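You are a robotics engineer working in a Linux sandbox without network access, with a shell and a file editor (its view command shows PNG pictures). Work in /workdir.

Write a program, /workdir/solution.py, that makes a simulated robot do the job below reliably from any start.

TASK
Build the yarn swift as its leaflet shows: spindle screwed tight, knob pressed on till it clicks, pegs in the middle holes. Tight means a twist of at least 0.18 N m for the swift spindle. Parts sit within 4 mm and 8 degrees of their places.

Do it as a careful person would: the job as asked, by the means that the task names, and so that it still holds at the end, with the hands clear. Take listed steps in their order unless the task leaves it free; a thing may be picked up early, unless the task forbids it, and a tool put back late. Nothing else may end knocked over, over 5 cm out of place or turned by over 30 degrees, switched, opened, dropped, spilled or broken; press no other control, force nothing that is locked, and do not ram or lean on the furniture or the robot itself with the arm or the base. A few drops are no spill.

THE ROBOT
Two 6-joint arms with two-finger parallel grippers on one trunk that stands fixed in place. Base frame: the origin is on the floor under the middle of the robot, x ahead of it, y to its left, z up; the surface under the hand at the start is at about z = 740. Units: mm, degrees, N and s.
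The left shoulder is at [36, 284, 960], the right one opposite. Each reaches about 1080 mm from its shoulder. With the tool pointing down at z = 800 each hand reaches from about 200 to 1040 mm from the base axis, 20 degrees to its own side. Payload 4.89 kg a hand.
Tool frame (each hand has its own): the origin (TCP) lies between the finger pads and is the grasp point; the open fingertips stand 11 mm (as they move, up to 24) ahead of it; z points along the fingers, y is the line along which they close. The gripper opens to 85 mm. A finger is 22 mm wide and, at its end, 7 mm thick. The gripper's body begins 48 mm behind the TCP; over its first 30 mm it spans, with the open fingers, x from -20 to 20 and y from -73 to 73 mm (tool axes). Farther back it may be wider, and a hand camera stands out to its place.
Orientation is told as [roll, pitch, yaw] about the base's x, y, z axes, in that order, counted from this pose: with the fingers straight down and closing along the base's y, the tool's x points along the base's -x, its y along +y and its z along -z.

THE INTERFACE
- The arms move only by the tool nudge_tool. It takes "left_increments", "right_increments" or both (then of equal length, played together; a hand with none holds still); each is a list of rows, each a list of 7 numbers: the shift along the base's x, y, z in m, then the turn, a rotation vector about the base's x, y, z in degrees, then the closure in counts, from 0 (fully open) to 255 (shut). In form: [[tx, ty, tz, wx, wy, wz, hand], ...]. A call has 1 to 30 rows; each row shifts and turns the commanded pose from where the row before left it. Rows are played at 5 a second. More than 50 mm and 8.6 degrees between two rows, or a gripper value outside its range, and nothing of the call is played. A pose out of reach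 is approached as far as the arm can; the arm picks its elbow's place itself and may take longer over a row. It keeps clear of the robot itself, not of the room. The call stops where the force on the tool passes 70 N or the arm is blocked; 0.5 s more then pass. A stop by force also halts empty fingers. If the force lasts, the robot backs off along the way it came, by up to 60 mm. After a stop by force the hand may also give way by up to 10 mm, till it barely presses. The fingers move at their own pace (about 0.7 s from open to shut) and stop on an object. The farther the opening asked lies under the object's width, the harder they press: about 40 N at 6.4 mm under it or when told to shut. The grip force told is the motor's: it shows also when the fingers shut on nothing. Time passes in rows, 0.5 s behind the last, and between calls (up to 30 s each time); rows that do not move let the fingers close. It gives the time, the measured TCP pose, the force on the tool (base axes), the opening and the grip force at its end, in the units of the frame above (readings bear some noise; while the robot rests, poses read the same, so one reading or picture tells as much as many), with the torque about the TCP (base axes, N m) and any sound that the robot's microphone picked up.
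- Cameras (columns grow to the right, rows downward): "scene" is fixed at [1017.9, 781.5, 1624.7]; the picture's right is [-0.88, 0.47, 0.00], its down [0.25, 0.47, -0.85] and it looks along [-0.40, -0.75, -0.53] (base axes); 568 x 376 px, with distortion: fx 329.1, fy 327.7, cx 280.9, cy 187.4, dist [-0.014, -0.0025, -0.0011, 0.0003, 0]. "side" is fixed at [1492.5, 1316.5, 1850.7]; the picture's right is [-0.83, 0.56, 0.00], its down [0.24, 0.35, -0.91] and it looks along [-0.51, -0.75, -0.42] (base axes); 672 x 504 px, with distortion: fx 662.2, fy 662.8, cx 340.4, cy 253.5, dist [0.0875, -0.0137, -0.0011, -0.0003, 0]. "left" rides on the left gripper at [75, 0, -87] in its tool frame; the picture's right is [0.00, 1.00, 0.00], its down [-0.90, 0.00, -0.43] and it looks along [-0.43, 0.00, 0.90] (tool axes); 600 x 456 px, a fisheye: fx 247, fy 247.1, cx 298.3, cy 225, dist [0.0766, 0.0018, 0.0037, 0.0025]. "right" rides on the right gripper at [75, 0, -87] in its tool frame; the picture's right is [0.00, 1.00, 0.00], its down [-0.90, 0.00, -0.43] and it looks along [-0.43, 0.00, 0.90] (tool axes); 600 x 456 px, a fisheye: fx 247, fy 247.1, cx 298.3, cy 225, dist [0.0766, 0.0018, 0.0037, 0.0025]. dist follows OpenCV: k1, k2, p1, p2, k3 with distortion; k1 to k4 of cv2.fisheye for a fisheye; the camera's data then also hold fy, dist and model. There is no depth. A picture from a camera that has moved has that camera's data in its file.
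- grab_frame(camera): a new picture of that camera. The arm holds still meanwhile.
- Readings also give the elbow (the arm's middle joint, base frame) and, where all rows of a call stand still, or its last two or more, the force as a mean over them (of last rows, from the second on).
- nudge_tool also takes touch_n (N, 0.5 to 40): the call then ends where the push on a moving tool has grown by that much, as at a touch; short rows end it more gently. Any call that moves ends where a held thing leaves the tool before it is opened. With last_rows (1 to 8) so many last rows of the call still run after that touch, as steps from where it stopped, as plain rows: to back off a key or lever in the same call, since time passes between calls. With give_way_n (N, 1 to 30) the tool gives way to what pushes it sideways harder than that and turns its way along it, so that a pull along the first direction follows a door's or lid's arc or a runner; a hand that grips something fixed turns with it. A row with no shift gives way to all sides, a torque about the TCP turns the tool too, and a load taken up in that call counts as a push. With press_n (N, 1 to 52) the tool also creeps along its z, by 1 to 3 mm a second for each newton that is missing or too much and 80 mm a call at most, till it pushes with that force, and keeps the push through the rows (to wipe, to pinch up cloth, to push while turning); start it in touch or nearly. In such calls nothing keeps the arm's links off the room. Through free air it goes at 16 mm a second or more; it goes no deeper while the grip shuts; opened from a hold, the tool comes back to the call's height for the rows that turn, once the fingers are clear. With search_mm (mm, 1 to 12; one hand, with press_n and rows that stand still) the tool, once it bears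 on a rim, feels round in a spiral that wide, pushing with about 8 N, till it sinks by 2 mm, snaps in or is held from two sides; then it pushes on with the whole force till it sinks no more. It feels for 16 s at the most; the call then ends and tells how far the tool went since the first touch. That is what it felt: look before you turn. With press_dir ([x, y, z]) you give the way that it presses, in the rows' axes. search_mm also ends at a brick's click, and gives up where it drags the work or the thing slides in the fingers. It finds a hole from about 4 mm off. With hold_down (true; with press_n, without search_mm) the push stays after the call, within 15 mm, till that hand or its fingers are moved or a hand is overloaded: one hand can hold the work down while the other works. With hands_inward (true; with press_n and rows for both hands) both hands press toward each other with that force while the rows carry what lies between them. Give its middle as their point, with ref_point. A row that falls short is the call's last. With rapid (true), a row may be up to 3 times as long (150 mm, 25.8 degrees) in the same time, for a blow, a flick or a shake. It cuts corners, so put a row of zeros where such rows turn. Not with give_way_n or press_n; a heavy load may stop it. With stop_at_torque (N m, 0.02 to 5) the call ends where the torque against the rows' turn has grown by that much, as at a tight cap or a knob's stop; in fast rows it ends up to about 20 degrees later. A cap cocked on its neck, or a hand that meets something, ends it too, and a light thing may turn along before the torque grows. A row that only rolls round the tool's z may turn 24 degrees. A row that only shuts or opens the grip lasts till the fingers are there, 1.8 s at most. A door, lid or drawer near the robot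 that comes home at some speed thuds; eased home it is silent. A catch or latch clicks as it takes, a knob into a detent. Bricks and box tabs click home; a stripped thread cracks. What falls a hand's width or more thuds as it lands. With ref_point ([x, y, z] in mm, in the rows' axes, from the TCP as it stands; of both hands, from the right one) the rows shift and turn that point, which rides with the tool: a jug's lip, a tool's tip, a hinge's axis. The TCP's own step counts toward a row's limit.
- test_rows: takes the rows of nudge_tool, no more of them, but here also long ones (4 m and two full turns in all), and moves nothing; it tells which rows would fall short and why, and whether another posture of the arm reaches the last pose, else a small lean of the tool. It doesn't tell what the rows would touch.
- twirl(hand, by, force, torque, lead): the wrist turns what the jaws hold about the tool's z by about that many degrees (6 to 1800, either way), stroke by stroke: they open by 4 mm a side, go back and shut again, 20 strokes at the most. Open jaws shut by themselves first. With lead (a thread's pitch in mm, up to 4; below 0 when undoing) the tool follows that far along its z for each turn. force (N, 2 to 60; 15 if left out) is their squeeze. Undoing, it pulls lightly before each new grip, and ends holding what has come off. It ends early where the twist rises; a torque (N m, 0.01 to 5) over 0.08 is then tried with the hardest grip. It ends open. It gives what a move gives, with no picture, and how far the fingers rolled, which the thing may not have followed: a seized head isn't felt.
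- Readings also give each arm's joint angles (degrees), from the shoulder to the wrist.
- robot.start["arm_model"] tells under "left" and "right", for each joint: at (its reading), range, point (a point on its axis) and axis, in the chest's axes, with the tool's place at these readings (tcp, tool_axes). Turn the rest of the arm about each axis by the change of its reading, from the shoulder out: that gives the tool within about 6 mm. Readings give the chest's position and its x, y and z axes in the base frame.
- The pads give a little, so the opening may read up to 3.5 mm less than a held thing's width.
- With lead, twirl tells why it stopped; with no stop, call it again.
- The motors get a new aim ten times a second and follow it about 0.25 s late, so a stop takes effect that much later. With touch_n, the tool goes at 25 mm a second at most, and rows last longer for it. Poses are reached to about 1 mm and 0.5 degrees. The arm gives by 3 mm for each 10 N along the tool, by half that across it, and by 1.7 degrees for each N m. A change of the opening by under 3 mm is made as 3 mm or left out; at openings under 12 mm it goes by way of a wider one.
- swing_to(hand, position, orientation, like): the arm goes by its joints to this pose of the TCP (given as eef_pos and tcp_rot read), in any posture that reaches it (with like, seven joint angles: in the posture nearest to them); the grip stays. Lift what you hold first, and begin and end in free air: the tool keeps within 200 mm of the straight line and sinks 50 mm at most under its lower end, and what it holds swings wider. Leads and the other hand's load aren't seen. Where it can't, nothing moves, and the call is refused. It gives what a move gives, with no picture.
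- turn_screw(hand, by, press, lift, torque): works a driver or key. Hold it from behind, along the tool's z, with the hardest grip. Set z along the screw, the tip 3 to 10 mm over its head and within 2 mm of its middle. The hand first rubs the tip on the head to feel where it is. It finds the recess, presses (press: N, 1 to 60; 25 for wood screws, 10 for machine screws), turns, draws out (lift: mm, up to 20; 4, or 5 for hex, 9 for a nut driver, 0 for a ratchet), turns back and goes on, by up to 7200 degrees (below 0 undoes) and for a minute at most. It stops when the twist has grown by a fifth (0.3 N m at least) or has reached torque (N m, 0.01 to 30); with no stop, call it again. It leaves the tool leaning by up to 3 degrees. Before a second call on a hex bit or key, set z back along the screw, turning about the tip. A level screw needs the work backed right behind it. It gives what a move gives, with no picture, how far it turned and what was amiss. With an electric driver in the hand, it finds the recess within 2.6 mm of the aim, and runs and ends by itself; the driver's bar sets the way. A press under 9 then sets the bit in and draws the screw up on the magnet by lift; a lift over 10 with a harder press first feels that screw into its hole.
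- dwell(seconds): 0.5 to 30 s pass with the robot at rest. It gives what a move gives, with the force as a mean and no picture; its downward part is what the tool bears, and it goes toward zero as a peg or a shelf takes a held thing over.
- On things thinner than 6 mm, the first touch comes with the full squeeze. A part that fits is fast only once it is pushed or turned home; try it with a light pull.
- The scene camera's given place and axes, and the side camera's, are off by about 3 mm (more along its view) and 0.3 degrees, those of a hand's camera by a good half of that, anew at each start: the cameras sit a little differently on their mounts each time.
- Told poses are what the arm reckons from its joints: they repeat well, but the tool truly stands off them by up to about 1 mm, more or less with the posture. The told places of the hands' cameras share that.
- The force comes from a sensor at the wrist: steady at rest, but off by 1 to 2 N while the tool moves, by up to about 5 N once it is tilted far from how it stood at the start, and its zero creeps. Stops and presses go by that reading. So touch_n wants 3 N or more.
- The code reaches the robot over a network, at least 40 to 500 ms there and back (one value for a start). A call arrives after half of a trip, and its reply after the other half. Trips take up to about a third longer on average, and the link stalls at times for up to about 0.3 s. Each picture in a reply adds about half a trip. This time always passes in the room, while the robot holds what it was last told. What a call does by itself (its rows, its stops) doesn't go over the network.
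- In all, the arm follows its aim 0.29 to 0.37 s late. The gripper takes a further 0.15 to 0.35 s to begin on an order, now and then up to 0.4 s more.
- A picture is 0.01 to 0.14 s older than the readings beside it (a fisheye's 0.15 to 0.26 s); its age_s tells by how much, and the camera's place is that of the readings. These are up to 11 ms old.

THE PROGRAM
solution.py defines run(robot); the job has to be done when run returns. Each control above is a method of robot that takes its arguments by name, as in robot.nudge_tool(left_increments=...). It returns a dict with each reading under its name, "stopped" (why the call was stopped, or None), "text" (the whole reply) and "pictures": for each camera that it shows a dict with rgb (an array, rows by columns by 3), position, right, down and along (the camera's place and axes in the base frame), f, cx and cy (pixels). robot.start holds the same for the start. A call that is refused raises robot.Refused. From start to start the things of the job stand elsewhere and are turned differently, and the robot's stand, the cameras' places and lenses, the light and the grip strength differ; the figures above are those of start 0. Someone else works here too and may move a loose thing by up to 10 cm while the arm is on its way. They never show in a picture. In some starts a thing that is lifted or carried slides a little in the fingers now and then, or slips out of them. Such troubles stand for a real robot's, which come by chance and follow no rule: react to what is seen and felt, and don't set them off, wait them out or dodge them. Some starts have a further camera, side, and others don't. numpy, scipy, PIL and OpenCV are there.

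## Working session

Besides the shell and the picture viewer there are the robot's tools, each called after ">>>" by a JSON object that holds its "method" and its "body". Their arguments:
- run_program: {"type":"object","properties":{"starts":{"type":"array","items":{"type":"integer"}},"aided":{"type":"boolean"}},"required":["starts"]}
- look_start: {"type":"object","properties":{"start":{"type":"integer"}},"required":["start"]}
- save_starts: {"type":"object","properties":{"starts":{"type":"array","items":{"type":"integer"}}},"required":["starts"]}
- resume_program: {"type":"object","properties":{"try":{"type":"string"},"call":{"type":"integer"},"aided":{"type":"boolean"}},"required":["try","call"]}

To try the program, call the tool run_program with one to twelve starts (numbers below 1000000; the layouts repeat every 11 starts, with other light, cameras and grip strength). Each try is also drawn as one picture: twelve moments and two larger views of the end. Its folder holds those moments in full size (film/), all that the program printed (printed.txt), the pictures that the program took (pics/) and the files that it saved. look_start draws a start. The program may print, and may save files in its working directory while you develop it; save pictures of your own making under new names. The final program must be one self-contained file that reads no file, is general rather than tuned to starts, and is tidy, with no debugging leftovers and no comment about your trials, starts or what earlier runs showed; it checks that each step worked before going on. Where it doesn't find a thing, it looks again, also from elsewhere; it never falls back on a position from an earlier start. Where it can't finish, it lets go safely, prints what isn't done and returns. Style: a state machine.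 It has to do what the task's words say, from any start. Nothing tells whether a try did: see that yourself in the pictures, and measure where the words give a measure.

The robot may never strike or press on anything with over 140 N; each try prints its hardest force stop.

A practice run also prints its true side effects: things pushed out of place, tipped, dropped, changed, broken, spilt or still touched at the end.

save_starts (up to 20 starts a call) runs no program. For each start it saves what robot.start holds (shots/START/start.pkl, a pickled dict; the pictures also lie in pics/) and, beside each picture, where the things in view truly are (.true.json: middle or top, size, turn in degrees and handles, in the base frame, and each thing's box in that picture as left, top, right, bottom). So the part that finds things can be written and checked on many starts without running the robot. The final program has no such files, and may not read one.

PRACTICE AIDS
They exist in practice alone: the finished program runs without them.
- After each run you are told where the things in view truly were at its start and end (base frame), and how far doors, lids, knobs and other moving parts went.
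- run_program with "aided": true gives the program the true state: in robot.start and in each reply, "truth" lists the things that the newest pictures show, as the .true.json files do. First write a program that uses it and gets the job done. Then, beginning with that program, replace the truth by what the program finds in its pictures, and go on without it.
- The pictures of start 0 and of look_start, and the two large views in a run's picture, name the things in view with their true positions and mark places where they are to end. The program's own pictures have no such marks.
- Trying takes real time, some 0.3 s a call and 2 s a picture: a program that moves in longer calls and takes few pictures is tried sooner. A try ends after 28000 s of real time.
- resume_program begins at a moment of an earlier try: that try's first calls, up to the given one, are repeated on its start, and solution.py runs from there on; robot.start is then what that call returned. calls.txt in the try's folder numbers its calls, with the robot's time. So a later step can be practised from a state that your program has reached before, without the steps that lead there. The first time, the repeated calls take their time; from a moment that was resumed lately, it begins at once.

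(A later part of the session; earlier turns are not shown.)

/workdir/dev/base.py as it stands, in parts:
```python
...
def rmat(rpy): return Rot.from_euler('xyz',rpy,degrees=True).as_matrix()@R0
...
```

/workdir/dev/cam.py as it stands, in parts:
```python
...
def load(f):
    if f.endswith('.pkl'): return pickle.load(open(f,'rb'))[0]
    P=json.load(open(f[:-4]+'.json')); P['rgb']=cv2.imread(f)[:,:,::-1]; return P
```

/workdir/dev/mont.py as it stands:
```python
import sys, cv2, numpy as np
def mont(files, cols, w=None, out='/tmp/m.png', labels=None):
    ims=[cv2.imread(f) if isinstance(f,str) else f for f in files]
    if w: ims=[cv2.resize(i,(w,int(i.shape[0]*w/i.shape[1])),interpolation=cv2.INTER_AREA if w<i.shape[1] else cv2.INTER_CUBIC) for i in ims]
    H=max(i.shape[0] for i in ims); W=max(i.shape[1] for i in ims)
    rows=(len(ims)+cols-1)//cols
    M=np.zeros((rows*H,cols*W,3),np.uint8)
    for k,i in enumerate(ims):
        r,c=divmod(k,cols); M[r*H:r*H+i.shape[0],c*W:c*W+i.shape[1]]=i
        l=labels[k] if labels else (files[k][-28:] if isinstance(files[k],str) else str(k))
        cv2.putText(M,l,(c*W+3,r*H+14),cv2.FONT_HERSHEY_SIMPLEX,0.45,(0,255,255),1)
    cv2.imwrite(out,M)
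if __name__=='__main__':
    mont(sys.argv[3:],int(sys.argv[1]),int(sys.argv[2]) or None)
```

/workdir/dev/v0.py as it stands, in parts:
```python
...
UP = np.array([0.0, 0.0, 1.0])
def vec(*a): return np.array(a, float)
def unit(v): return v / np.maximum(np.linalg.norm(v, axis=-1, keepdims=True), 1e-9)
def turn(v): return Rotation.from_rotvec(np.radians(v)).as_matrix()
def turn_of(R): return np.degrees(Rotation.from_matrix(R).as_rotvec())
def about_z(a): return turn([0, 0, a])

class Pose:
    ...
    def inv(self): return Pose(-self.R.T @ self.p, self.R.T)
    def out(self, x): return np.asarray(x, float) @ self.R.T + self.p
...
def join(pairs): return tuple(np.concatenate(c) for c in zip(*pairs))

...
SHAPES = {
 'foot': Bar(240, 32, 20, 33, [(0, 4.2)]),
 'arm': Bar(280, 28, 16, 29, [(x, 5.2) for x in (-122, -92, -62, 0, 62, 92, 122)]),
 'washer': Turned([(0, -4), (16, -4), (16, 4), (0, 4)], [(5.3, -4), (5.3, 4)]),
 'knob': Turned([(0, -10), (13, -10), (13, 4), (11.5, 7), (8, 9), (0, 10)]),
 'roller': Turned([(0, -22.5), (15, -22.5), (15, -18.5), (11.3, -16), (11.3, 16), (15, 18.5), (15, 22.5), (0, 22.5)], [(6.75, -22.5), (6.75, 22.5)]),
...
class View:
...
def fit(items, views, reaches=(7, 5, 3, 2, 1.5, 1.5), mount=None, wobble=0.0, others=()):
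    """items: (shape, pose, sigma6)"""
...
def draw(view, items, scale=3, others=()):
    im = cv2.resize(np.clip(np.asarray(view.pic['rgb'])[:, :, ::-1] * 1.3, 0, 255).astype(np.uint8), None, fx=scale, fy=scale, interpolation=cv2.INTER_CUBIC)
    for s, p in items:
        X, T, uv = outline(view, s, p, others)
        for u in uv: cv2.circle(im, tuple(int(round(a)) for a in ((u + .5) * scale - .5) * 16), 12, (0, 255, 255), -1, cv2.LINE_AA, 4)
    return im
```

```bash
cd /workdir; cat > /tmp/a.py <<'E'
import sys,glob,re,time; sys.path.insert(0,'/workdir/dev')
from cam import load; from v0 import *; from base import rmat
np.set_printoptions(precision=2,suppress=True,linewidth=200)
def mk(f):
    v=View(load(f)); dark=(v.rgb.max(2)<55)&(v.rgb.max(2)-v.rgb.min(2)<14); dark[:240]=0
    v.blocked=cv2.dilate(cv2.morphologyEx(dark.astype(np.uint8),cv2.MORPH_OPEN,np.ones((7,7))),np.ones((13,13))); return v
T={}
for l in open('runs/003_start0/printed.txt'):
    m=re.match(r'(\w+) (\[.*?\]) (\[.*?\])',l)
    if m: T[m[1]]=Pose(eval(m[2]),rmat(eval(m[3])))
a=math.radians(25.5)
M=Pose([75,0,-87.5],np.array([[0,1,0],[-math.cos(a),0,-math.sin(a)],[-math.sin(a),0,math.cos(a)]]).T)
for mode in ('told','tcp','tcp+toldR'):
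    views=[mk(f'runs/003_start0/{n}.pkl') for n in T]
    for v,n in zip(views,T):
        if mode=='tcp': v.cam=T[n]@M
        if mode=='tcp+toldR': v.cam=Pose(T[n].p+v.told.R@M.R.T@M.p,v.told.R)
    flat=[5,5,.2,.01,.01,3]
    FL=turn([180,0,0])
    items=[(SHAPES['washer'],Pose([681,42,744]),flat),(SHAPES['foot'],Pose([703,-40,750],about_z(167)),flat),(SHAPES['foot'],Pose([779,-172,750],about_z(23)@FL),flat),(SHAPES['arm'],Pose([948,-43,748],about_z(-89)),flat),(SHAPES['knob'],Pose([523,67,750]),flat),(SHAPES['roller'],Pose([597,-144,762.5]),flat),(SHAPES['roller'],Pose([354,-18,762.5]),flat),(SHAPES['roller'],Pose([413,-154,762.5]),flat),(SHAPES['roller'],Pose([607,-209,762.5]),flat),(SHAPES['arm'],Pose([1050,-77,748],about_z(-89)@FL),flat)]
    poses,q,x,sd,rms=fit(items,views,(9,7,5,4,3,3,2,2,1.5,1.5,1.5),mount=[2.5,2.5,3.5,.3,.3,.3]+[1,1e-6,1e-6,1e-6,1e-6],wobble=1)
    print(mode,np.round(q,2),rms); print('mount',x[:11]); print('wobble',x[11:].reshape(-1,3).std(0))
    for n,w in zip(T,x[11:].reshape(-1,3)): print('   ',n,T[n].p,w)
    print([tuple(float(a) for a in np.round(np.r_[p.p-i[1].p,p.yaw-i[1].yaw],1)) for p,i in zip(poses,items)])
E
python3 /tmp/a.py
```

```text
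told [0.8  0.59 0.68 0.83 0.86 0.61 0.69 0.67 0.63 0.79] 0.37331500211706725
mount [-2.24  0.89 -0.59  0.04  0.26 -0.44  0.2  -0.    0.   -0.   -0.  ]
wobble [1.07 0.91 0.7 ]
    knob0 [573.1  66.9 790.1] [-0.89  0.89 -0.95]
    knob1 [523.1  49.5 816.3] [-0.5   0.74 -1.61]
    washer0 [731.4  41.8 782.4] [ 0.41  0.7  -0.52]
    washer1 [680.3  22.7 811.8] [ 0.1   0.39 -0.17]
    lfoot0 [702.9 -95.5 806.6] [0.61 0.35 0.61]
    lfoot1 [703.5 -36.  844.6] [ 0.75  0.43 -0.46]
    ufoot0 [ 765.2 -161.5  897.5] [0.81 0.41 0.72]
    ufoot1 [ 783.3 -182.9  843.4] [ 0.91 -0.57 -0.13]
    arm0 [ 849.2 -136.5  898.1] [1.15 0.53 0.64]
    arm1 [951.4 -43.  845.1] [ 1.45  0.98 -0.08]
    arm2 [951.4 -41.7 889.7] [1.61 0.83 0.84]
    roller0 [ 615.7 -195.1  836.1] [ 0.03 -0.34  0.93]
    roller1 [354.  -27.9 833.3] [-2.17 -0.19 -0.93]
    peg0 [518.5 -59.8 872.2] [-0.7  -0.06  0.17]
    peg1 [578.1 -59.9 850.8] [-0.82 -0.07  0.65]
    spin0 [ 456.7 -267.8  786.3] [-1.12 -1.68 -0.11]
    spin1 [ 378.9 -296.   785.8] [-0.77 -1.26 -0.44]
    spin2 [ 425.5 -253.3  816.1] [-1.76 -2.35  0.65]
[(2.2, 1.2, -0.6, -0.0), (2.0, 0.6, -0.1, -0.1), (3.3, 0.2, 0.1, 0.4), (4.2, 2.5, 0.1, 0.6), (0.5, 1.3, 0.4, -0.0), (1.9, 0.4, 0.1, -0.0), (-0.1, -0.1, -0.4, -0.0), (0.8, -0.6, -0.1, -0.0), (2.6, -0.5, 0.1, -0.0), (5.2, 1.9, 0.3, 0.1)]
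tcp [0.8  0.59 0.68 0.82 0.84 0.62 0.7  0.66 0.62 0.8 ] 0.3715074779824798
mount [-2.32  0.88 -0.46  0.06  0.3  -0.46  0.15 -0.    0.   -0.   -0.  ]
wobble [1.03 0.88 0.7 ]
    knob0 [573.1  66.9 790.1] [-0.59  0.85 -0.5 ]
    knob1 [523.1  49.5 816.3] [-0.48  0.79 -1.3 ]
    washer0 [731.4  41.8 782.4] [ 0.5   0.66 -0.56]
    washer1 [680.3  22.7 811.8] [ 0.79  0.69 -0.8 ]
    lfoot0 [702.9 -95.5 806.6] [0.67 0.39 0.04]
    lfoot1 [703.5 -36.  844.6] [ 0.76  0.31 -0.88]
    ufoot0 [ 765.2 -161.5  897.5] [0.6  0.28 0.87]
    ufoot1 [ 783.3 -182.9  843.4] [ 1.04 -0.81 -0.15]
    arm0 [ 849.2 -136.5  898.1] [1.01 0.3  0.7 ]
    arm1 [951.4 -43.  845.1] [1.3  0.81 0.65]
    arm2 [951.4 -41.7 889.7] [1.32 0.68 1.15]
    roller0 [ 615.7 -195.1  836.1] [-0.03 -0.51  0.61]
    roller1 [354.  -27.9 833.3] [-1.59  0.14 -0.85]
    peg0 [518.5 -59.8 872.2] [-0.6   0.09  0.25]
    peg1 [578.1 -59.9 850.8] [-0.84  0.04  0.55]
    spin0 [ 456.7 -267.8  786.3] [-1.54 -1.39 -0.13]
    spin1 [ 378.9 -296.   785.8] [-1.27 -0.98 -0.52]
    spin2 [ 425.5 -253.3  816.1] [-1.75 -2.53  0.56]
[(1.9, 0.9, -0.6, -0.0), (1.5, 0.3, -0.1, -0.1), (2.7, -0.1, 0.1, 0.3), (3.6, 2.1, 0.2, 0.6), (0.1, 1.1, 0.3, -0.0), (1.3, 0.2, 0.1, -0.0), (-0.5, 0.1, -0.4, -0.0), (0.3, -0.7, -0.1, -0.0), (2.0, -0.8, 0.1, -0.0), (4.7, 1.5, 0.4, 0.1)]
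tcp+toldR [0.8  0.59 0.67 0.82 0.87 0.61 0.69 0.67 0.63 0.8 ] 0.37257113164298955
mount [-2.17  0.85 -0.57  0.05  0.26 -0.44  0.2  -0.    0.   -0.   -0.  ]
wobble [1.03 0.95 0.69]
    knob0 [573.1  66.9 790.1] [-0.74  0.87 -0.68]
    knob1 [523.1  49.5 816.3] [-0.61  0.7  -1.37]
    washer0 [731.4  41.8 782.4] [ 0.37  0.7  -0.5 ]
    washer1 [680.3  22.7 811.8] [ 0.6   0.77 -0.82]
    lfoot0 [702.9 -95.5 806.6] [0.67 0.55 0.27]
    lfoot1 [703.5 -36.  844.6] [ 0.67  0.32 -0.76]
    ufoot0 [ 765.2 -161.5  897.5] [0.74 0.4  0.91]
    ufoot1 [ 783.3 -182.9  843.4] [ 1.05 -0.65 -0.09]
    arm0 [ 849.2 -136.5  898.1] [1.15 0.49 0.72]
    arm1 [951.4 -43.  845.1] [1.36 0.95 0.43]
    arm2 [951.4 -41.7 889.7] [1.37 0.7  1.  ]
    roller0 [ 615.7 -195.1  836.1] [ 0.02 -0.43  0.67]
    roller1 [354.  -27.9 833.3] [-1.77 -0.22 -0.84]
    peg0 [518.5 -59.8 872.2] [-0.56  0.03  0.31]
    peg1 [578.1 -59.9 850.8] [-0.88 -0.02  0.61]
    spin0 [ 456.7 -267.8  786.3] [-1.34 -1.54 -0.11]
    spin1 [ 378.9 -296.   785.8] [-1.18 -1.12 -0.46]
    spin2 [ 425.5 -253.3  816.1] [-1.63 -2.7   0.64]
[(1.7, 1.0, -0.6, -0.0), (1.5, 0.4, -0.1, -0.1), (2.9, 0.0, 0.1, 0.4), (3.7, 2.3, 0.1, 0.6), (0.0, 1.1, 0.4, -0.0), (1.4, 0.3, 0.1, -0.0), (-0.6, -0.3, -0.4, -0.0), (0.3, -0.8, -0.1, -0.0), (2.1, -0.7, 0.1, -0.0), (4.7, 1.7, 0.3, 0.1)]
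```

```bash
cd /workdir; cat > dev/m0.py <<'E'

import pickle
DOWN = np.diag([-1.0, 1.0, -1.0])
def tool_R(yaw, lean=(0, 0)):
    return turn([-lean[1], lean[0], 0]).T @ about_z(yaw) @ DOWN
def split_R(R):
    z = R[:, 2]
    h = math.hypot(z[0], z[1])
    lean = z[:2] / max(h, 1e-9) * math.degrees(math.atan2(h, -z[2]))
    Y = turn([-lean[1], lean[0], 0]) @ R @ DOWN
    return math.degrees(math.atan2(Y[1, 0], Y[0, 0])), lean
def wrap(a, period=360.0): return (a + period / 2) % period - period / 2
def tip_reach(gap): return float(np.interp(gap, [0, 10, 18.5, 28.3, 38.4, 52.5, 68.5, 85.3], [24.3, 24.6, 24.5, 23.9, 23, 21, 17, 11.1]))
def counts(gap): return float(np.clip(255 * (1 - gap / 85.3), 0, 255))

def joints(side, pose):
    m = vec(1, side, 1)
    p, x, z = pose.p * m, pose.R[:, 0] * m, pose.R[:, 2] * m
    w = p - 242 * z - vec(60, 420, 960)
    q1 = math.atan2(-w[1], w[0]) - math.asin(min(1, 134 / math.hypot(w[0], w[1])))
    e, n = vec(math.cos(q1), -math.sin(q1), 0), vec(math.sin(q1), math.cos(q1), 0)
    u = unit(np.cross(z, n))
    r, h = (w - 100 * u) @ e, (w - 100 * u)[2]
    d = math.hypot(r, h)
    q3 = math.acos(np.clip((d * d - 425 ** 2 - 392 ** 2) / (2 * 425 * 392), -1, 1))
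    q2 = math.atan2(r, h) - math.atan2(392 * math.sin(q3), 425 + 392 * math.cos(q3))
    q4 = q2 + q3 + math.pi / 2 - math.atan2(u @ e, u[2])
    q6 = math.atan2(np.cross(u, x) @ z, -u @ x)
    return np.degrees([q1, q2, q3, q4, math.acos(-z @ n), q6]), 817 - d

class Arm:
    def __init__(self, rig, name):
        self.rig, self.name, self.side = rig, name, 1 if name == 'left' else -1
        self.aim, self.closure = self.pose, (0 if self.gap > 84 else 255 if self.read('gripper_force') > 5 else counts(self.gap))
        self.mount, self.zoom = Pose(), 1.0
    def read(self, key): return self.rig.last[f'{self.name}_{key}']
    @property
    def pose(self): return Pose(self.read('eef_pos'), Rotation.from_euler('xyz', self.read('tcp_rot'), degrees=True).as_matrix() @ DOWN)
    @property
    def gap(self): return self.read('finger_gap')
    @property
    def force(self): return vec(*self.read('force'))
    def way(self, a, b, step=45.0, spin=8.0):
        (ya, la), (yb, lb) = split_R(a.R), split_R(b.R)
        qa, qb = joints(self.side, a)[0], joints(self.side, b)[0]
        need = self.side * ((qb[5] - qb[0]) - (qa[5] - qa[0]))
        dy = need + wrap(yb - ya - need)
        n = max(1, math.ceil(np.linalg.norm(b.p - a.p) / step), math.ceil((abs(dy) + np.linalg.norm(lb - la)) / spin))
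        return [Pose(a.p + (b.p - a.p) * t, tool_R(ya + dy * t, la + (lb - la) * t)) for t in np.arange(1, n + 1) / n]
    def play(self, poses, **opt):
        for i in range(0, len(poses), 30):
            rows = []
            for q in poses[i:i + 30]:
                rows.append([float(v) for v in (*((q.p - self.aim.p) / 1000), *turn_of(q.R @ self.aim.R.T), self.closure)])
                self.aim = q
            o = self.rig.call('nudge_tool', **{self.name + '_increments': rows}, **opt)
            if o['stopped'] or 'press_n' in opt or np.linalg.norm(self.pose.p - self.aim.p) > 5:
                self.aim = self.pose
            if o['stopped']: break
        return o
    def go(self, *goals, step=45.0, rest=0, **opt):
        poses, a = [], self.aim
        for b in goals:
            poses += self.way(a, b, step); a = b
        return self.play(poses + [a] * rest, **opt)
    def settle(self, goal, tol=0.55):
        self.go(goal)
        for _ in range(3):
            e, w = goal.p - self.pose.p, turn_of(goal.R @ self.pose.R.T)
            if np.abs(e).max() < tol and np.abs(w).max() < .35: break
            e = np.sign(e) * np.maximum(np.abs(e) - .2, 0); w = np.sign(w) * np.maximum(np.abs(w) - .15, 0)
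            self.aim = Pose(goal.p - e, turn(-w) @ goal.R)
            self.go(goal)
    def shift(self, d, **opt): return self.go(Pose(self.aim.p + d, self.aim.R), **opt)
    def grip(self, gap):
        self.closure = counts(gap)
        return self.play([self.aim] * 2)
    def look(self, name=None):
        self.play([self.aim])
        pic = self.rig.robot.grab_frame(camera=self.name)['pictures'][self.name]
        v = View(pic); v.cam = v.told @ self.mount; v.f = v.f * self.zoom; v.tool = self.pose
        dark=(v.rgb.max(2)<55)&(v.rgb.max(2)-v.rgb.min(2)<14); dark[:235]=0
        v.blocked=cv2.dilate(cv2.morphologyEx(dark.astype(np.uint8),cv2.MORPH_OPEN,np.ones((7,7))),np.ones((9,9)))
        if name:
            pickle.dump((pic, {k: x for k, x in self.rig.last.items() if k != 'pictures'}), open(name + '.pkl', 'wb'))
        return v
    def say(self, tag):
        o = self.rig.last
        extra = [l for l in o['text'].split('\n') if not l.startswith(('left_', 'right_', 'chest', 't:', 'left joints', 'right joints'))]
        print(tag, o['t'], self.read('eef_pos'), self.read('tcp_rot'), 'F', self.read('force'), 'M', self.read('moment'), 'gap', self.gap, self.read('gripper_force'), '|', ' / '.join(extra)[:400])

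class Rig:
    def __init__(self, robot):
        self.robot, self.last = robot, robot.start
        self.left, self.right = Arm(self, 'left'), Arm(self, 'right')
    def call(self, name, **k):
        self.last = getattr(self.robot, name)(**k)
        return self.last
FLAT=[5,5,.3,.01,.01,3]; FL=turn([180,0,0])
np.set_printoptions(precision=2,suppress=True,linewidth=200)
def show(name,v,items): cv2.imwrite(name+'.jpg',draw(v,[(SHAPES[k],p) for k,p in items],2))
def refine(h,name,*items,sig=FLAT,reaches=(7,5,3,2,1.5,1.5)):
    v=h.look(name)
    poses,q,_,_,rms=fit([(SHAPES[i[0]],i[1],i[2] if len(i)>2 else sig) for i in items],[v],reaches)
    for i,p,qq in zip(items,poses,q): print('  ',name,i[0],p.p,round(p.yaw,2),'moved',p.p-i[1].p,turn_of(p.R@i[1].R.T),'q',round(qq,2))
    show(name,v,[(i[0],p) for i,p in zip(items,poses)])
    return poses if len(poses)>1 else poses[0]
def T(x,y,z,yaw,lean=(0,0)): return Pose([x,y,z],tool_R(yaw,lean))
def up(p,d): return Pose(p.p+d*UP,p.R)
E
cat > dev/e1.py <<'E'
def run(robot):
    r=Rig(robot); h=r.left
    for a in (r.right,r.left): a.shift(UP*(1150-a.aim.p[2]))
    r.right.go(T(450,-620,1200,0))
    low=Pose([671,17,750],about_z(113)); upp=Pose([819,139,750],about_z(-78)@FL)
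    views=[]
    for k,(x,y,z,yaw) in enumerate([(740,70,900,0),(720,40,830,30),(690,60,830,120),(670,30,880,-60),(640,30,830,-150),(700,0,830,-70)]):
        h.go(T(x,y,z,yaw)); views.append(h.look(f'cal{k}')); print(h.read('joint angles'),joints(1,h.pose))
    poses,q,x,sd,rms=fit([(SHAPES['foot'],low,FLAT),(SHAPES['foot'],upp,FLAT),(SHAPES['knob'],Pose([680,239,750]),FLAT)],views,(9,7,5,4,3,2,1.5,1.5),mount=[2.5,2.5,3.5,.3,.3,.3,1e-6,1e-6,1e-6,1e-6,1e-6],wobble=.2)
    print('mount',x[:6],q,rms,[p.p for p in poses]); h.mount=Pose(x[:3],turn(x[3:6])); low,upp,_=poses
    # upper foot: camera on the centre side
    def grasp(p,off,z): 
        c=p.out([off,0,0]); return T(c[0],c[1],z,p.yaw+(0 if off>0 else 180))
    g=grasp(upp,40,767)
    h.grip(55); h.go(up(g,80),up(g,35)); upp=refine(h,'u0',('foot',upp)); g=grasp(upp,40,767)
    h.settle(up(g,25)); h.settle(g); h.grip(0); h.say('gripped')
    upp=refine(h,'u1',('foot',upp)); rel=h.pose.inv()@upp
    h.shift(UP*40); h.say('lifted'); upp=refine(h,'u2',('foot',h.pose@rel),sig=[2,2,.3,.5,.5,.5]); rel=h.pose.inv()@upp; print('rel',rel.p)
    def goal(): return Pose(low.p,low.R@about_z(-90)@FL)@rel.inv()
    h.go(up(goal(),40)); h.settle(up(goal(),24))
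    upp,low=refine(h,'u3',('foot',h.pose@rel,[2,2,.3,.5,.5,.5]),('foot',low)); rel=h.pose.inv()@upp; print('rel',rel.p)
    h.settle(up(goal(),12)); h.say('above'); print('err',h.pose.p-goal().p,turn_of(h.pose.R@goal().R.T))
    h.shift(UP*-14,step=1,touch_n=6); h.say('down'); print('err',h.pose.p-goal().p)
    r.call('dwell',seconds=.5); h.say('dwell')
    h.grip(50); h.say('open'); h.shift(UP*30)
    upp,low=refine(h,'u4',('foot',h.pose@up(Pose(),0)@rel if 0 else Pose(low.p,low.R@about_z(-90)@FL),[2,2,2,.5,.5,2]),('foot',low))
    pickle.dump(dict(mount=x[:6],low=(low.p,low.R)),open('state.pkl','wb'))
    # spindle
    for sgn in (1,):
        d=about_z(-8+90)[:,0]
        h.go(up(h.aim,80),T(440,-97,850,0),T(450,-97,800,0)); v=h.look('s0'); show('s0',v,[])
E
cat dev/v0.py dev/m0.py dev/e1.py > solution.py
```

```text
(no output)
```

>>> {"method": "run_program", "body": {"starts": [4], "aided": true}}

```text
start 4: the program ran to its end; ended at 84 s after 49 calls; force stops 0; side effects: none; picture: runs/006_start4/film.png
truly, at the start (base frame, mm): lower swift foot middle [671.0, 17.0, 750.0], turned 113.0 degrees; upper swift foot middle [819.0, 139.0, 750.0], turned -78.0 degrees; bearing washer middle [319.0, 193.0, 744.0], turned -125.0 degrees; swift arm middle [902.0, 51.0, 748.0], turned -87.0 degrees; swift arm middle [978.0, 2.0, 748.0], turned -85.0 degrees; swift peg middle [397.0, 199.0, 788.0], turned -159.0 degrees; yarn roller middle [531.0, 144.0, 762.0], turned -158.0 degrees; swift peg middle [413.0, 157.0, 788.0], turned -159.0 degrees; yarn roller middle [333.0, -107.0, 762.0], turned -53.0 degrees; swift peg middle [430.0, 115.0, 788.0], turned -159.0 degrees; yarn roller middle [301.0, 9.0, 762.0], turned -86.0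 degrees; swift peg middle [446.0, 73.0, 788.0], turned -159.0 degrees; yarn roller middle [305.0, 68.0, 762.0], turned -178.0 degrees; swift spindle middle [409.0, -97.0, 755.0], turned -8.0 degrees; swift knob middle [680.0, 239.0, 750.0], turned -30.0 degrees; yarn swift leaflet middle [662.0, -250.0, 873.0], turned 178.0 degrees
truly, at the end (base frame, mm): lower swift foot middle [671.0, 18.0, 750.0], turned 113.0 degrees; upper swift foot middle [671.0, 18.0, 750.0], turned 24.0 degrees; bearing washer middle [319.0, 193.0, 744.0], turned -125.0 degrees; swift arm middle [902.0, 51.0, 748.0], turned -87.0 degrees; swift arm middle [978.0, 2.0, 748.0], turned -85.0 degrees; swift peg middle [397.0, 199.0, 788.0], turned -159.0 degrees; yarn roller middle [531.0, 144.0, 762.0], turned -158.0 degrees; swift peg middle [413.0, 157.0, 788.0], turned -159.0 degrees; yarn roller middle [333.0, -107.0, 762.0], turned -53.0 degrees; swift peg middle [430.0, 115.0, 788.0], turned -159.0 degrees; yarn roller middle [301.0, 9.0, 762.0], turned -86.0 degrees; swift peg middle [446.0, 73.0, 788.0], turned -159.0 degrees; yarn roller middle [305.0, 68.0, 762.0], turned -178.0 degrees; swift spindle middle [409.0, -97.0, 755.0], turned -8.0 degrees; swift knob middle [680.0, 239.0, 750.0], turned -30.0 degrees; peg block middle [431.0, 110.0, 753.0], turned -159.0 degrees
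 41.92,  68.08, 110.1 ,  90.03,  17.03]), 139.75096595522507)
[19.8, 45.7, 0.0, 72.4, 117.9, 90.0, 49.7] (array([ 19.82,  45.7 ,  72.41, 117.97,  89.99,  49.62]), 157.45152476553983)
[19.1, 41.3, 0.0, 80.5, 121.6, 90.1, 139.3] (array([ 19.13,  41.36,  80.45, 121.59,  90.05, 139.23]), 192.84388403461048)
[21.9, 37.5, 0.0, 78.9, 116.5, 89.8, -38.0] (array([ 21.86,  37.5 ,  78.97, 116.57,  89.8 , -38.04]), 186.09309924385582)
[22.8, 38.0, 0.0, 86.6, 124.7, 89.9, -127.3] (array([  22.84,   38.  ,   86.61,  124.69,   89.94, -127.26]), 222.03604723992999)
[23.2, 46.0, 0.0, 71.6, 117.5, 89.9, -47.0] (array([ 23.18,  46.06,  71.6 , 117.51,  89.86, -47.02]), 154.09298168708915)
mount [ 1.92 -0.1  -1.63  0.01  0.3  -0.08] [np.float64(0.8115755627009646), np.float64(0.8144230769230769), np.float64(0.96)] 0.2971609346346135 [array([670.86,  15.93, 749.3 ]), array([819.57, 138.38, 750.4 ]), array([680.46, 240.21, 750.28])]
   u0 foot [818.8  138.32 750.55] -77.76 moved [-0.76 -0.06  0.15] [0.   0.   0.01] q 1.0
gripped 54.5 [827.1, 99.5, 767.1] [0.1, 0.2, -77.9] F [-0.3, -0.3, 0.6] M [0.02, -0.04, 0.02] gap 32.0 44.0 | 
   u1 foot [818.66 138.2  750.8 ] -77.84 moved [-0.14 -0.12  0.25] [ 0.    0.   -0.08] q 0.91
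lifted 58.0 [827.1, 99.3, 807.3] [0.0, -0.1, -77.9] F [-0.7, 0.2, -0.4] M [-0.1, -0.09, -0.04] gap 32.0 43.5 | 
   u2 foot [818.46 138.09 790.78] -77.84 moved [-0.19  0.17 -0.01] [-0.04 -0.    0.  ] q 0.9
rel [39.48 -0.25 16.38]
   u3 foot [670.32  16.11 773.49] 22.63 moved [-0.64 -0.47 -0.13] [ 0.    0.04 -0.03] q 0.92
   u3 foot [671.01  17.5  749.09] 112.9 moved [ 0.15  1.57 -0.21] [-0.   -0.   -0.03] q 0.84
rel [40.24 -0.43 16.51]
above 69.7 [708.2, 33.5, 777.4] [0.0, 0.1, 23.0] F [-0.7, -0.6, 0.2] M [0.07, -0.09, 0.01] gap 32.0 43.7 | 
err [ 0.25 -0.05 11.87] [0.01 0.   0.13]
down 72.0 [708.5, 32.9, 774.1] [0.0, 0.1, 23.1] F [-0.9, -0.3, -0.3] M [0.09, -0.14, -0.03] gap 32.0 43.9 | stopped in row 7 (left hand): the force on the tool changed by as much as was asked; the commanded pose now lies on the row's line, as far along as the tool got
err [ 0.55 -0.65  8.57]
dwell 73.6 [708.5, 33.0, 774.9] [0.0, 0.1, 23.1] F [-0.8, -0.5, -1.1] M [0.07, -0.14, -0.03] gap 32.0 44.1 | 
open 75.5 [708.5, 32.9, 774.9] [0.0, 0.1, 23.1] F [-0.8, -0.4, 0.0] M [0.05, -0.1, -0.03] gap 49.9 0.0 | 
   u4 foot [671.22  17.04 750.44] 23.96 moved [ 0.21 -0.46  1.35] [-0.1  -0.07  1.06] q 0.99
   u4 foot [671.15  18.16 748.91] 113.15 moved [ 0.14  0.66 -0.18] [0.   0.   0.25] q 0.91
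```

```bash
cd /workdir/runs/006_start4; cat calls.txt | tail -12; python3 ../../dev/mont.py 2 900 u0.jpg u3.jpg u4.jpg s0.jpg
```

```text
38 67.7 s nudge_tool
39 68.2 s grab_frame
40 69.7 s nudge_tool
41 72.0 s nudge_tool
42 73.6 s dwell
43 75.5 s nudge_tool
44 76.7 s nudge_tool
45 78.0 s nudge_tool
46 78.4 s grab_frame
47 82.0 s nudge_tool
48 83.3 s nudge_tool
49 83.8 s grab_frame
```

View /tmp/m.png

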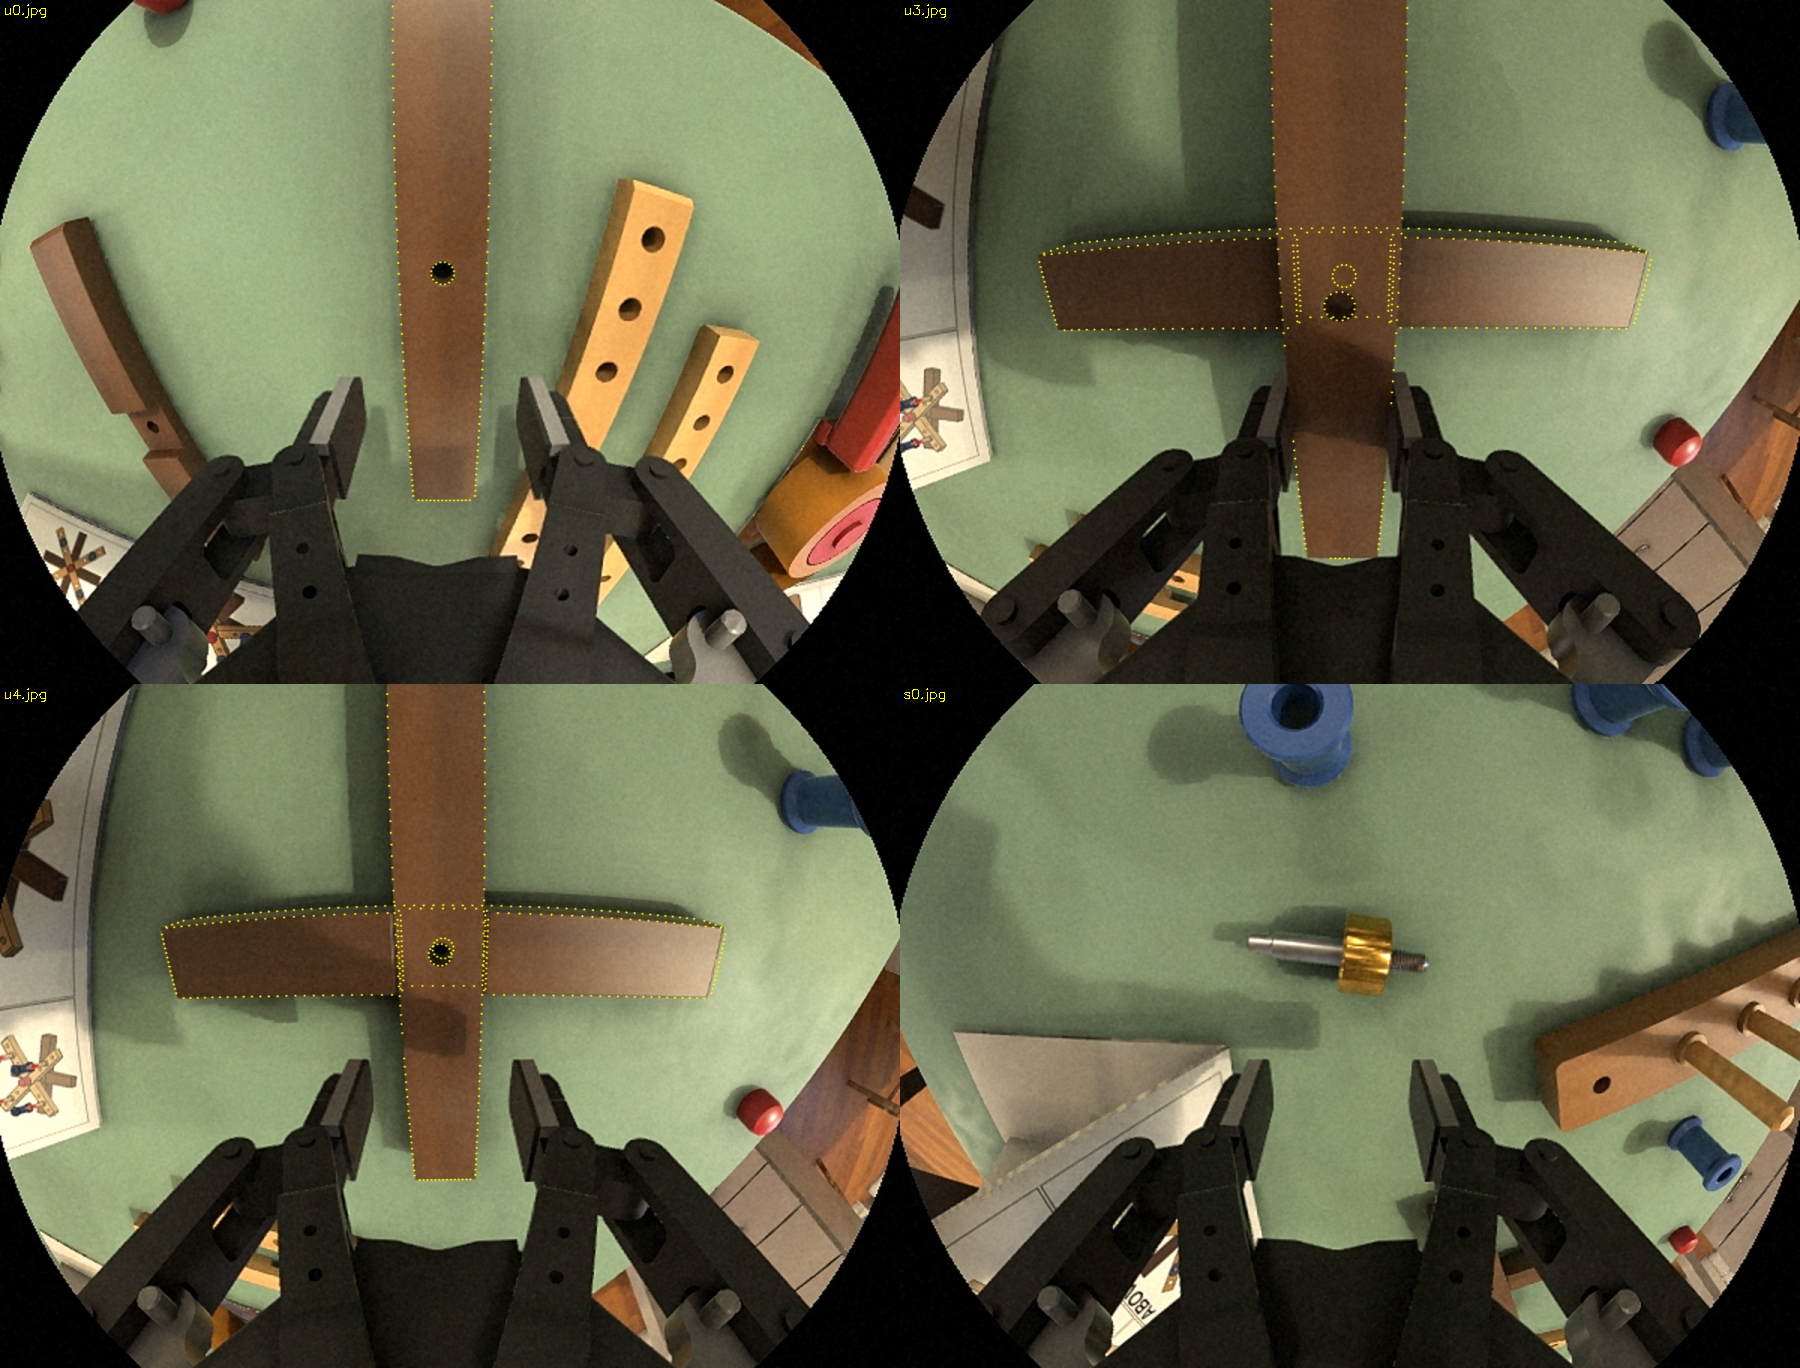

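View /workdir/runs/006_start4/film.png

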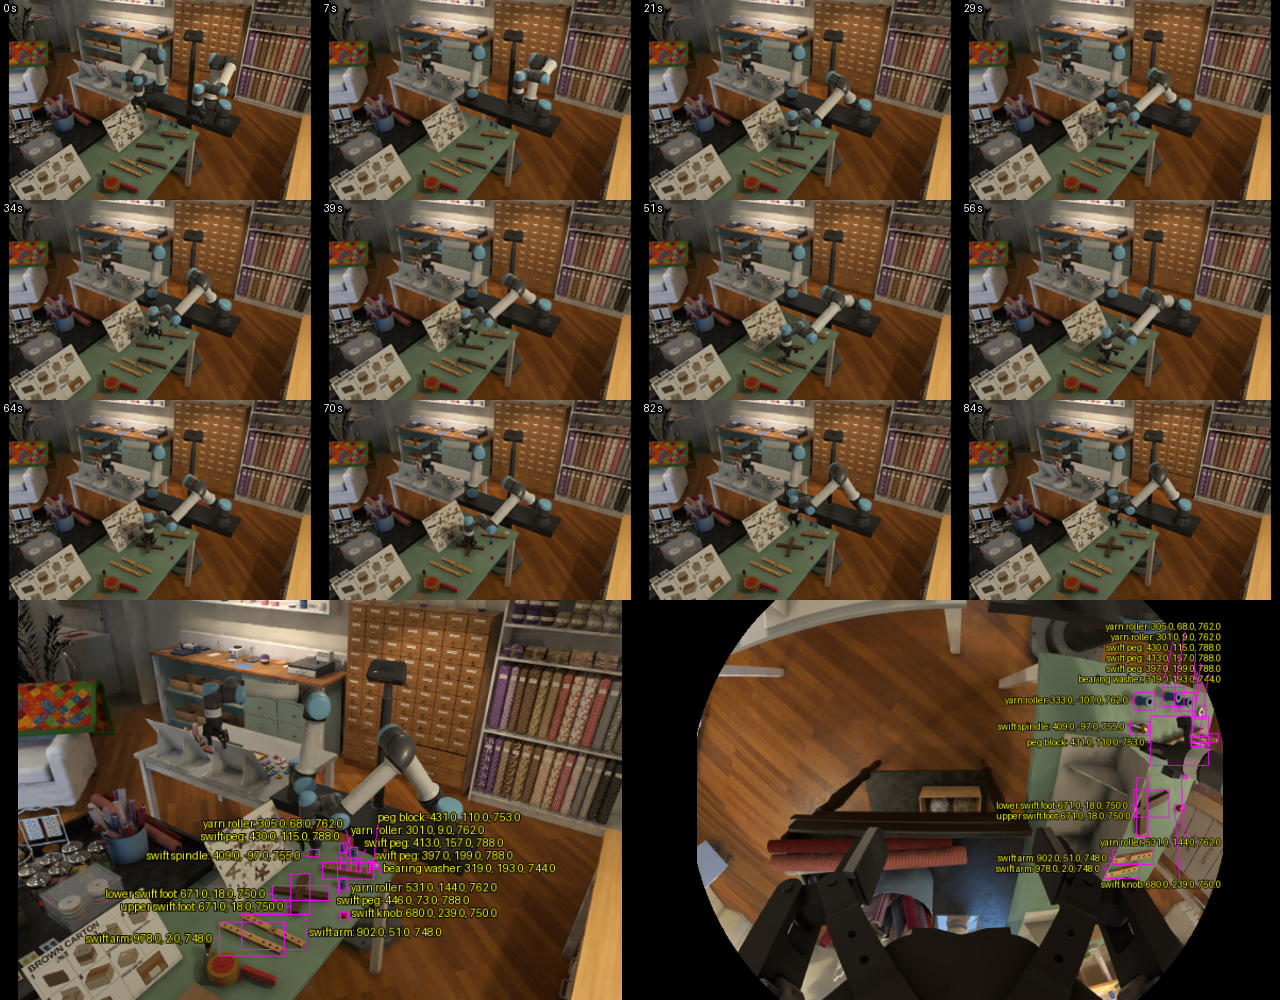

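```bash
cd /workdir; cat > dev/e2.py <<'E'
def axis_R(a):
    a=unit(vec(*a)); x=unit(np.cross([0,0,1.],a)) if abs(a[2])<.99 else vec(1,0,0)
    return np.array([x,np.cross(a,x),a]).T
def run(robot):
    r=Rig(robot); h=r.left; h.mount=Pose([1.92,-.1,-1.63],turn([.01,.3,-.08])) 
    sp=Pose([410.3,-87.6,754.7],axis_R(-about_z(82)[:,0]))
    SS=[4,4,.3,.01,.01,4]
    h.grip(50)
    sp=refine(h,'s1',('spindle',sp,SS))
    yaw=math.degrees(math.atan2(sp.R[1,2],sp.R[0,2]))
    g=T(sp.p[0],sp.p[1],768,yaw)
    h.go(up(h.aim,20),up(g,35)); sp=refine(h,'s2',('spindle',sp,SS)); yaw=math.degrees(math.atan2(sp.R[1,2],sp.R[0,2])); g=T(sp.p[0],sp.p[1],768,yaw)
    h.settle(up(g,20)); h.settle(g); h.grip(0); h.say('gripped')
    sp=refine(h,'s3',('spindle',sp,SS)); rel=h.pose.inv()@sp
    h.shift(UP*20); h.go(T(500,-70,788,0)); h.shift(UP*-24,step=2,touch_n=4); h.say('laid'); sp=h.pose@rel; h.grip(50); h.shift(UP*40)
    sp=refine(h,'s4',('spindle',sp,SS))
    def tilted(sp,back=0):
        s=-sp.R[:2,2]; R=tool_R(math.degrees(math.atan2(-s[1],-s[0])),unit(s)*55)
        return Pose(sp.p-R[:,2]*(17+back),R)
    h.go(up(h.aim,30),up(tilted(sp),45)); h.say('tilt'); print(h.read('joint angles'))
    sp=refine(h,'s5',('spindle',sp,SS))
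    h.settle(up(tilted(sp),20)); h.settle(tilted(sp)); h.say('at'); h.grip(0); h.say('gripped')
    sp=refine(h,'s6',('spindle',sp,[2,2,1,2,2,2])); rel=h.pose.inv()@sp; print(rel.p,rel.R[:,2])
    h.shift(UP*70)
    sp=refine(h,'s7',('spindle',h.pose@rel,[2,2,1,2,2,2])); rel=h.pose.inv()@sp; print(rel.p,rel.R[:,2])
    low=Pose([671.15,18.16,750],about_z(113.15)); upp=Pose(low.p,about_z(24)@FL)
    R=tool_R(-20,about_z(-20)[:2,0]*35)
    def goal(z):
        a=R@rel.R[:,2]; R2=turn(np.degrees(np.cross(a,UP)))@R
        return Pose(vec(upp.p[0],upp.p[1],z)-R2@rel.p,R2)
    h.go(goal(830)); h.settle(goal(795)); h.say('over'); print(h.read('joint angles'))
    sp,upp,low=refine(h,'s8',('spindle',h.pose@rel,[1,1,1,1,1,1]),('foot',upp,[3,3,1,.1,.1,1]),('foot',low,[3,3,1,.1,.1,1])); rel=h.pose.inv()@sp; print(rel.p,rel.R[:,2])
    h.settle(goal(787)); print('err',h.pose.p-goal(787).p)
    h.shift(UP*-20,step=1,touch_n=5); h.say('down'); print('hub',(h.pose@rel).p)
    v=h.look('s9'); show('s9',v,[])
E
cat dev/v0.py dev/m0.py dev/e2.py > solution.py
```

```text
(no output)
```

>>> {"method": "resume_program", "body": {"try": "runs/006_start4", "call": 49, "aided": true}}

```text
start 4: the program ran to its end; ended at 150 s after 42 calls; force stops 0; side effects: swift spindle is still touched; picture: runs/007_start4/film.png
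truly, at the start (base frame, mm): lower swift foot middle [671.0, 17.0, 750.0], turned 113.0 degrees; upper swift foot middle [819.0, 139.0, 750.0], turned -78.0 degrees; bearing washer middle [319.0, 193.0, 744.0], turned -125.0 degrees; swift arm middle [902.0, 51.0, 748.0], turned -87.0 degrees; swift arm middle [978.0, 2.0, 748.0], turned -85.0 degrees; swift peg middle [397.0, 199.0, 788.0], turned -159.0 degrees; yarn roller middle [531.0, 144.0, 762.0], turned -158.0 degrees; swift peg middle [413.0, 157.0, 788.0], turned -159.0 degrees; yarn roller middle [333.0, -107.0, 762.0], turned -53.0 degrees; swift peg middle [430.0, 115.0, 788.0], turned -159.0 degrees; yarn roller middle [301.0, 9.0, 762.0], turned -86.0 degrees; swift peg middle [446.0, 73.0, 788.0], turned -159.0 degrees; yarn roller middle [305.0, 68.0, 762.0], turned -178.0 degrees; swift spindle middle [409.0, -97.0, 755.0], turned -8.0 degrees; swift knob middle [680.0, 239.0, 750.0], turned -30.0 degrees; yarn swift leaflet middle [662.0, -250.0, 873.0], turned 178.0 degrees
truly, at the end (base frame, mm): lower swift foot middle [671.0, 18.0, 750.0], turned 113.0 degrees; upper swift foot middle [671.0, 18.0, 750.0], turned 24.0 degrees; bearing washer middle [319.0, 193.0, 744.0], turned -125.0 degrees; swift arm middle [902.0, 51.0, 748.0], turned -87.0 degrees; swift arm middle [978.0, 2.0, 748.0], turned -85.0 degrees; swift peg middle [397.0, 199.0, 788.0], turned -159.0 degrees; yarn roller middle [531.0, 144.0, 762.0], turned -158.0 degrees; swift peg middle [413.0, 157.0, 788.0], turned -159.0 degrees; yarn roller middle [333.0, -107.0, 762.0], turned -53.0 degrees; swift peg middle [430.0, 115.0, 788.0], turned -159.0 degrees; yarn roller middle [301.0, 9.0, 762.0], turned -86.0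 degrees; swift peg middle [446.0, 73.0, 788.0], turned -159.0 degrees; yarn roller middle [305.0, 68.0, 762.0], turned -178.0 degrees; swift spindle middle [670.0, 19.0, 793.0], turned 70.0 degrees; swift knob middle [680.0, 239.0, 750.0], turned -30.0 degrees; peg block middle [431.0, 110.0, 753.0], turned -159.0 degrees
   s1 spindle [409.58 -88.63 754.56] -7.33 moved [-0.72 -1.03 -0.14] [ 0.   -0.    0.67] q 0.73
   s2 spindle [410.01 -88.57 754.37] -7.59 moved [ 0.43  0.06 -0.19] [-0.    0.   -0.27] q 0.64
gripped 99.7 [409.6, -88.5, 767.9] [0.2, 0.1, -97.4] F [-1.0, -0.3, 0.2] M [-0.01, -0.14, 0.03] gap 29.6 43.5 | 
   s3 spindle [409.51 -88.39 754.26] -7.45 moved [-0.5   0.18 -0.11] [-0.    0.    0.14] q 0.66
laid 110.1 [499.6, -70.9, 768.3] [0.3, 0.2, -0.1] F [-0.6, -0.3, 1.1] M [0.03, -0.1, 0.03] gap 29.6 43.7 | stopped in row 12 (left hand): the force on the tool changed by as much as was asked; the commanded pose now lies on the row's line, as far along as the tool got
   s4 spindle [498.72 -70.88 754.46] 90.26 moved [-0.76  0.1  -0.21] [ 0.   -0.    0.42] q 0.65
tilt 118.4 [512.4, -70.4, 809.2] [0.2, 54.8, 0.5] F [0.4, 1.2, 1.5] M [-0.12, -0.08, 0.15] gap 49.7 0.1 | 
[27.5, 61.3, 0.0, 49.1, 59.0, 67.6, 17.0]
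   s5 spindle [498.61 -71.01 754.32] 89.45 moved [-0.1  -0.13 -0.13] [ 0.    0.   -0.81] q 0.62
at 127.2 [512.3, -71.4, 764.5] [0.3, 55.0, -0.4] F [0.5, 0.8, 1.4] M [-0.09, -0.07, 0.1] gap 49.7 0.0 | 
gripped 129.3 [512.3, -71.4, 764.8] [0.3, 55.0, -0.4] F [0.4, 0.7, 1.7] M [-0.09, -0.09, 0.1] gap 29.9 43.9 | 
   s6 spindle [498.61 -71.56 754.17] 89.25 moved [-0.   -0.54 -0.16] [-0.01 -0.81 -0.2 ] q 0.81
[-0.86 -0.34 17.31] [-0.56 -0.   -0.83]
   s7 spindle [497.56 -71.42 822.4 ] 90.05 moved [-0.68  0.03 -1.25] [0.01 1.64 0.8 ] q 0.81
[-1.27 -0.32 18.54] [-0.59  0.01 -0.81]
over 141.5 [659.6, 22.1, 808.9] [1.0, -36.0, -20.4] F [-2.0, -0.5, -1.2] M [0.04, -0.21, 0.07] gap 29.9 43.7 | 
[23.9, 41.3, 0.0, 107.0, 184.2, 93.1, 2.8]
   s8 spindle [672.02  18.3  795.51] 70.11 moved [1.24 0.35 0.87] [-0.06  0.19  0.  ] q 0.77
   s8 foot [671.62  17.05 750.41] 23.92 moved [ 0.47 -1.11  0.41] [-0.06 -0.01 -0.08] q 0.78
   s8 foot [672.85  17.19 749.36] 113.17 moved [ 1.7  -0.97 -0.64] [ 0.05 -0.01  0.02] q 0.75
[-1.82 -0.09 18.61] [-0.59  0.01 -0.81]
err [0.41 0.01 0.33]
down 147.4 [660.5, 21.2, 797.4] [1.0, -36.1, -20.4] F [-1.0, -0.7, 0.9] M [0.02, -0.28, 0.08] gap 29.9 44.1 | stopped in row 8 (left hand): the force on the tool changed by as much as was asked; the commanded pose now lies on the row's line, as far along as the tool got
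hub [672.24  17.09 783.43]
```

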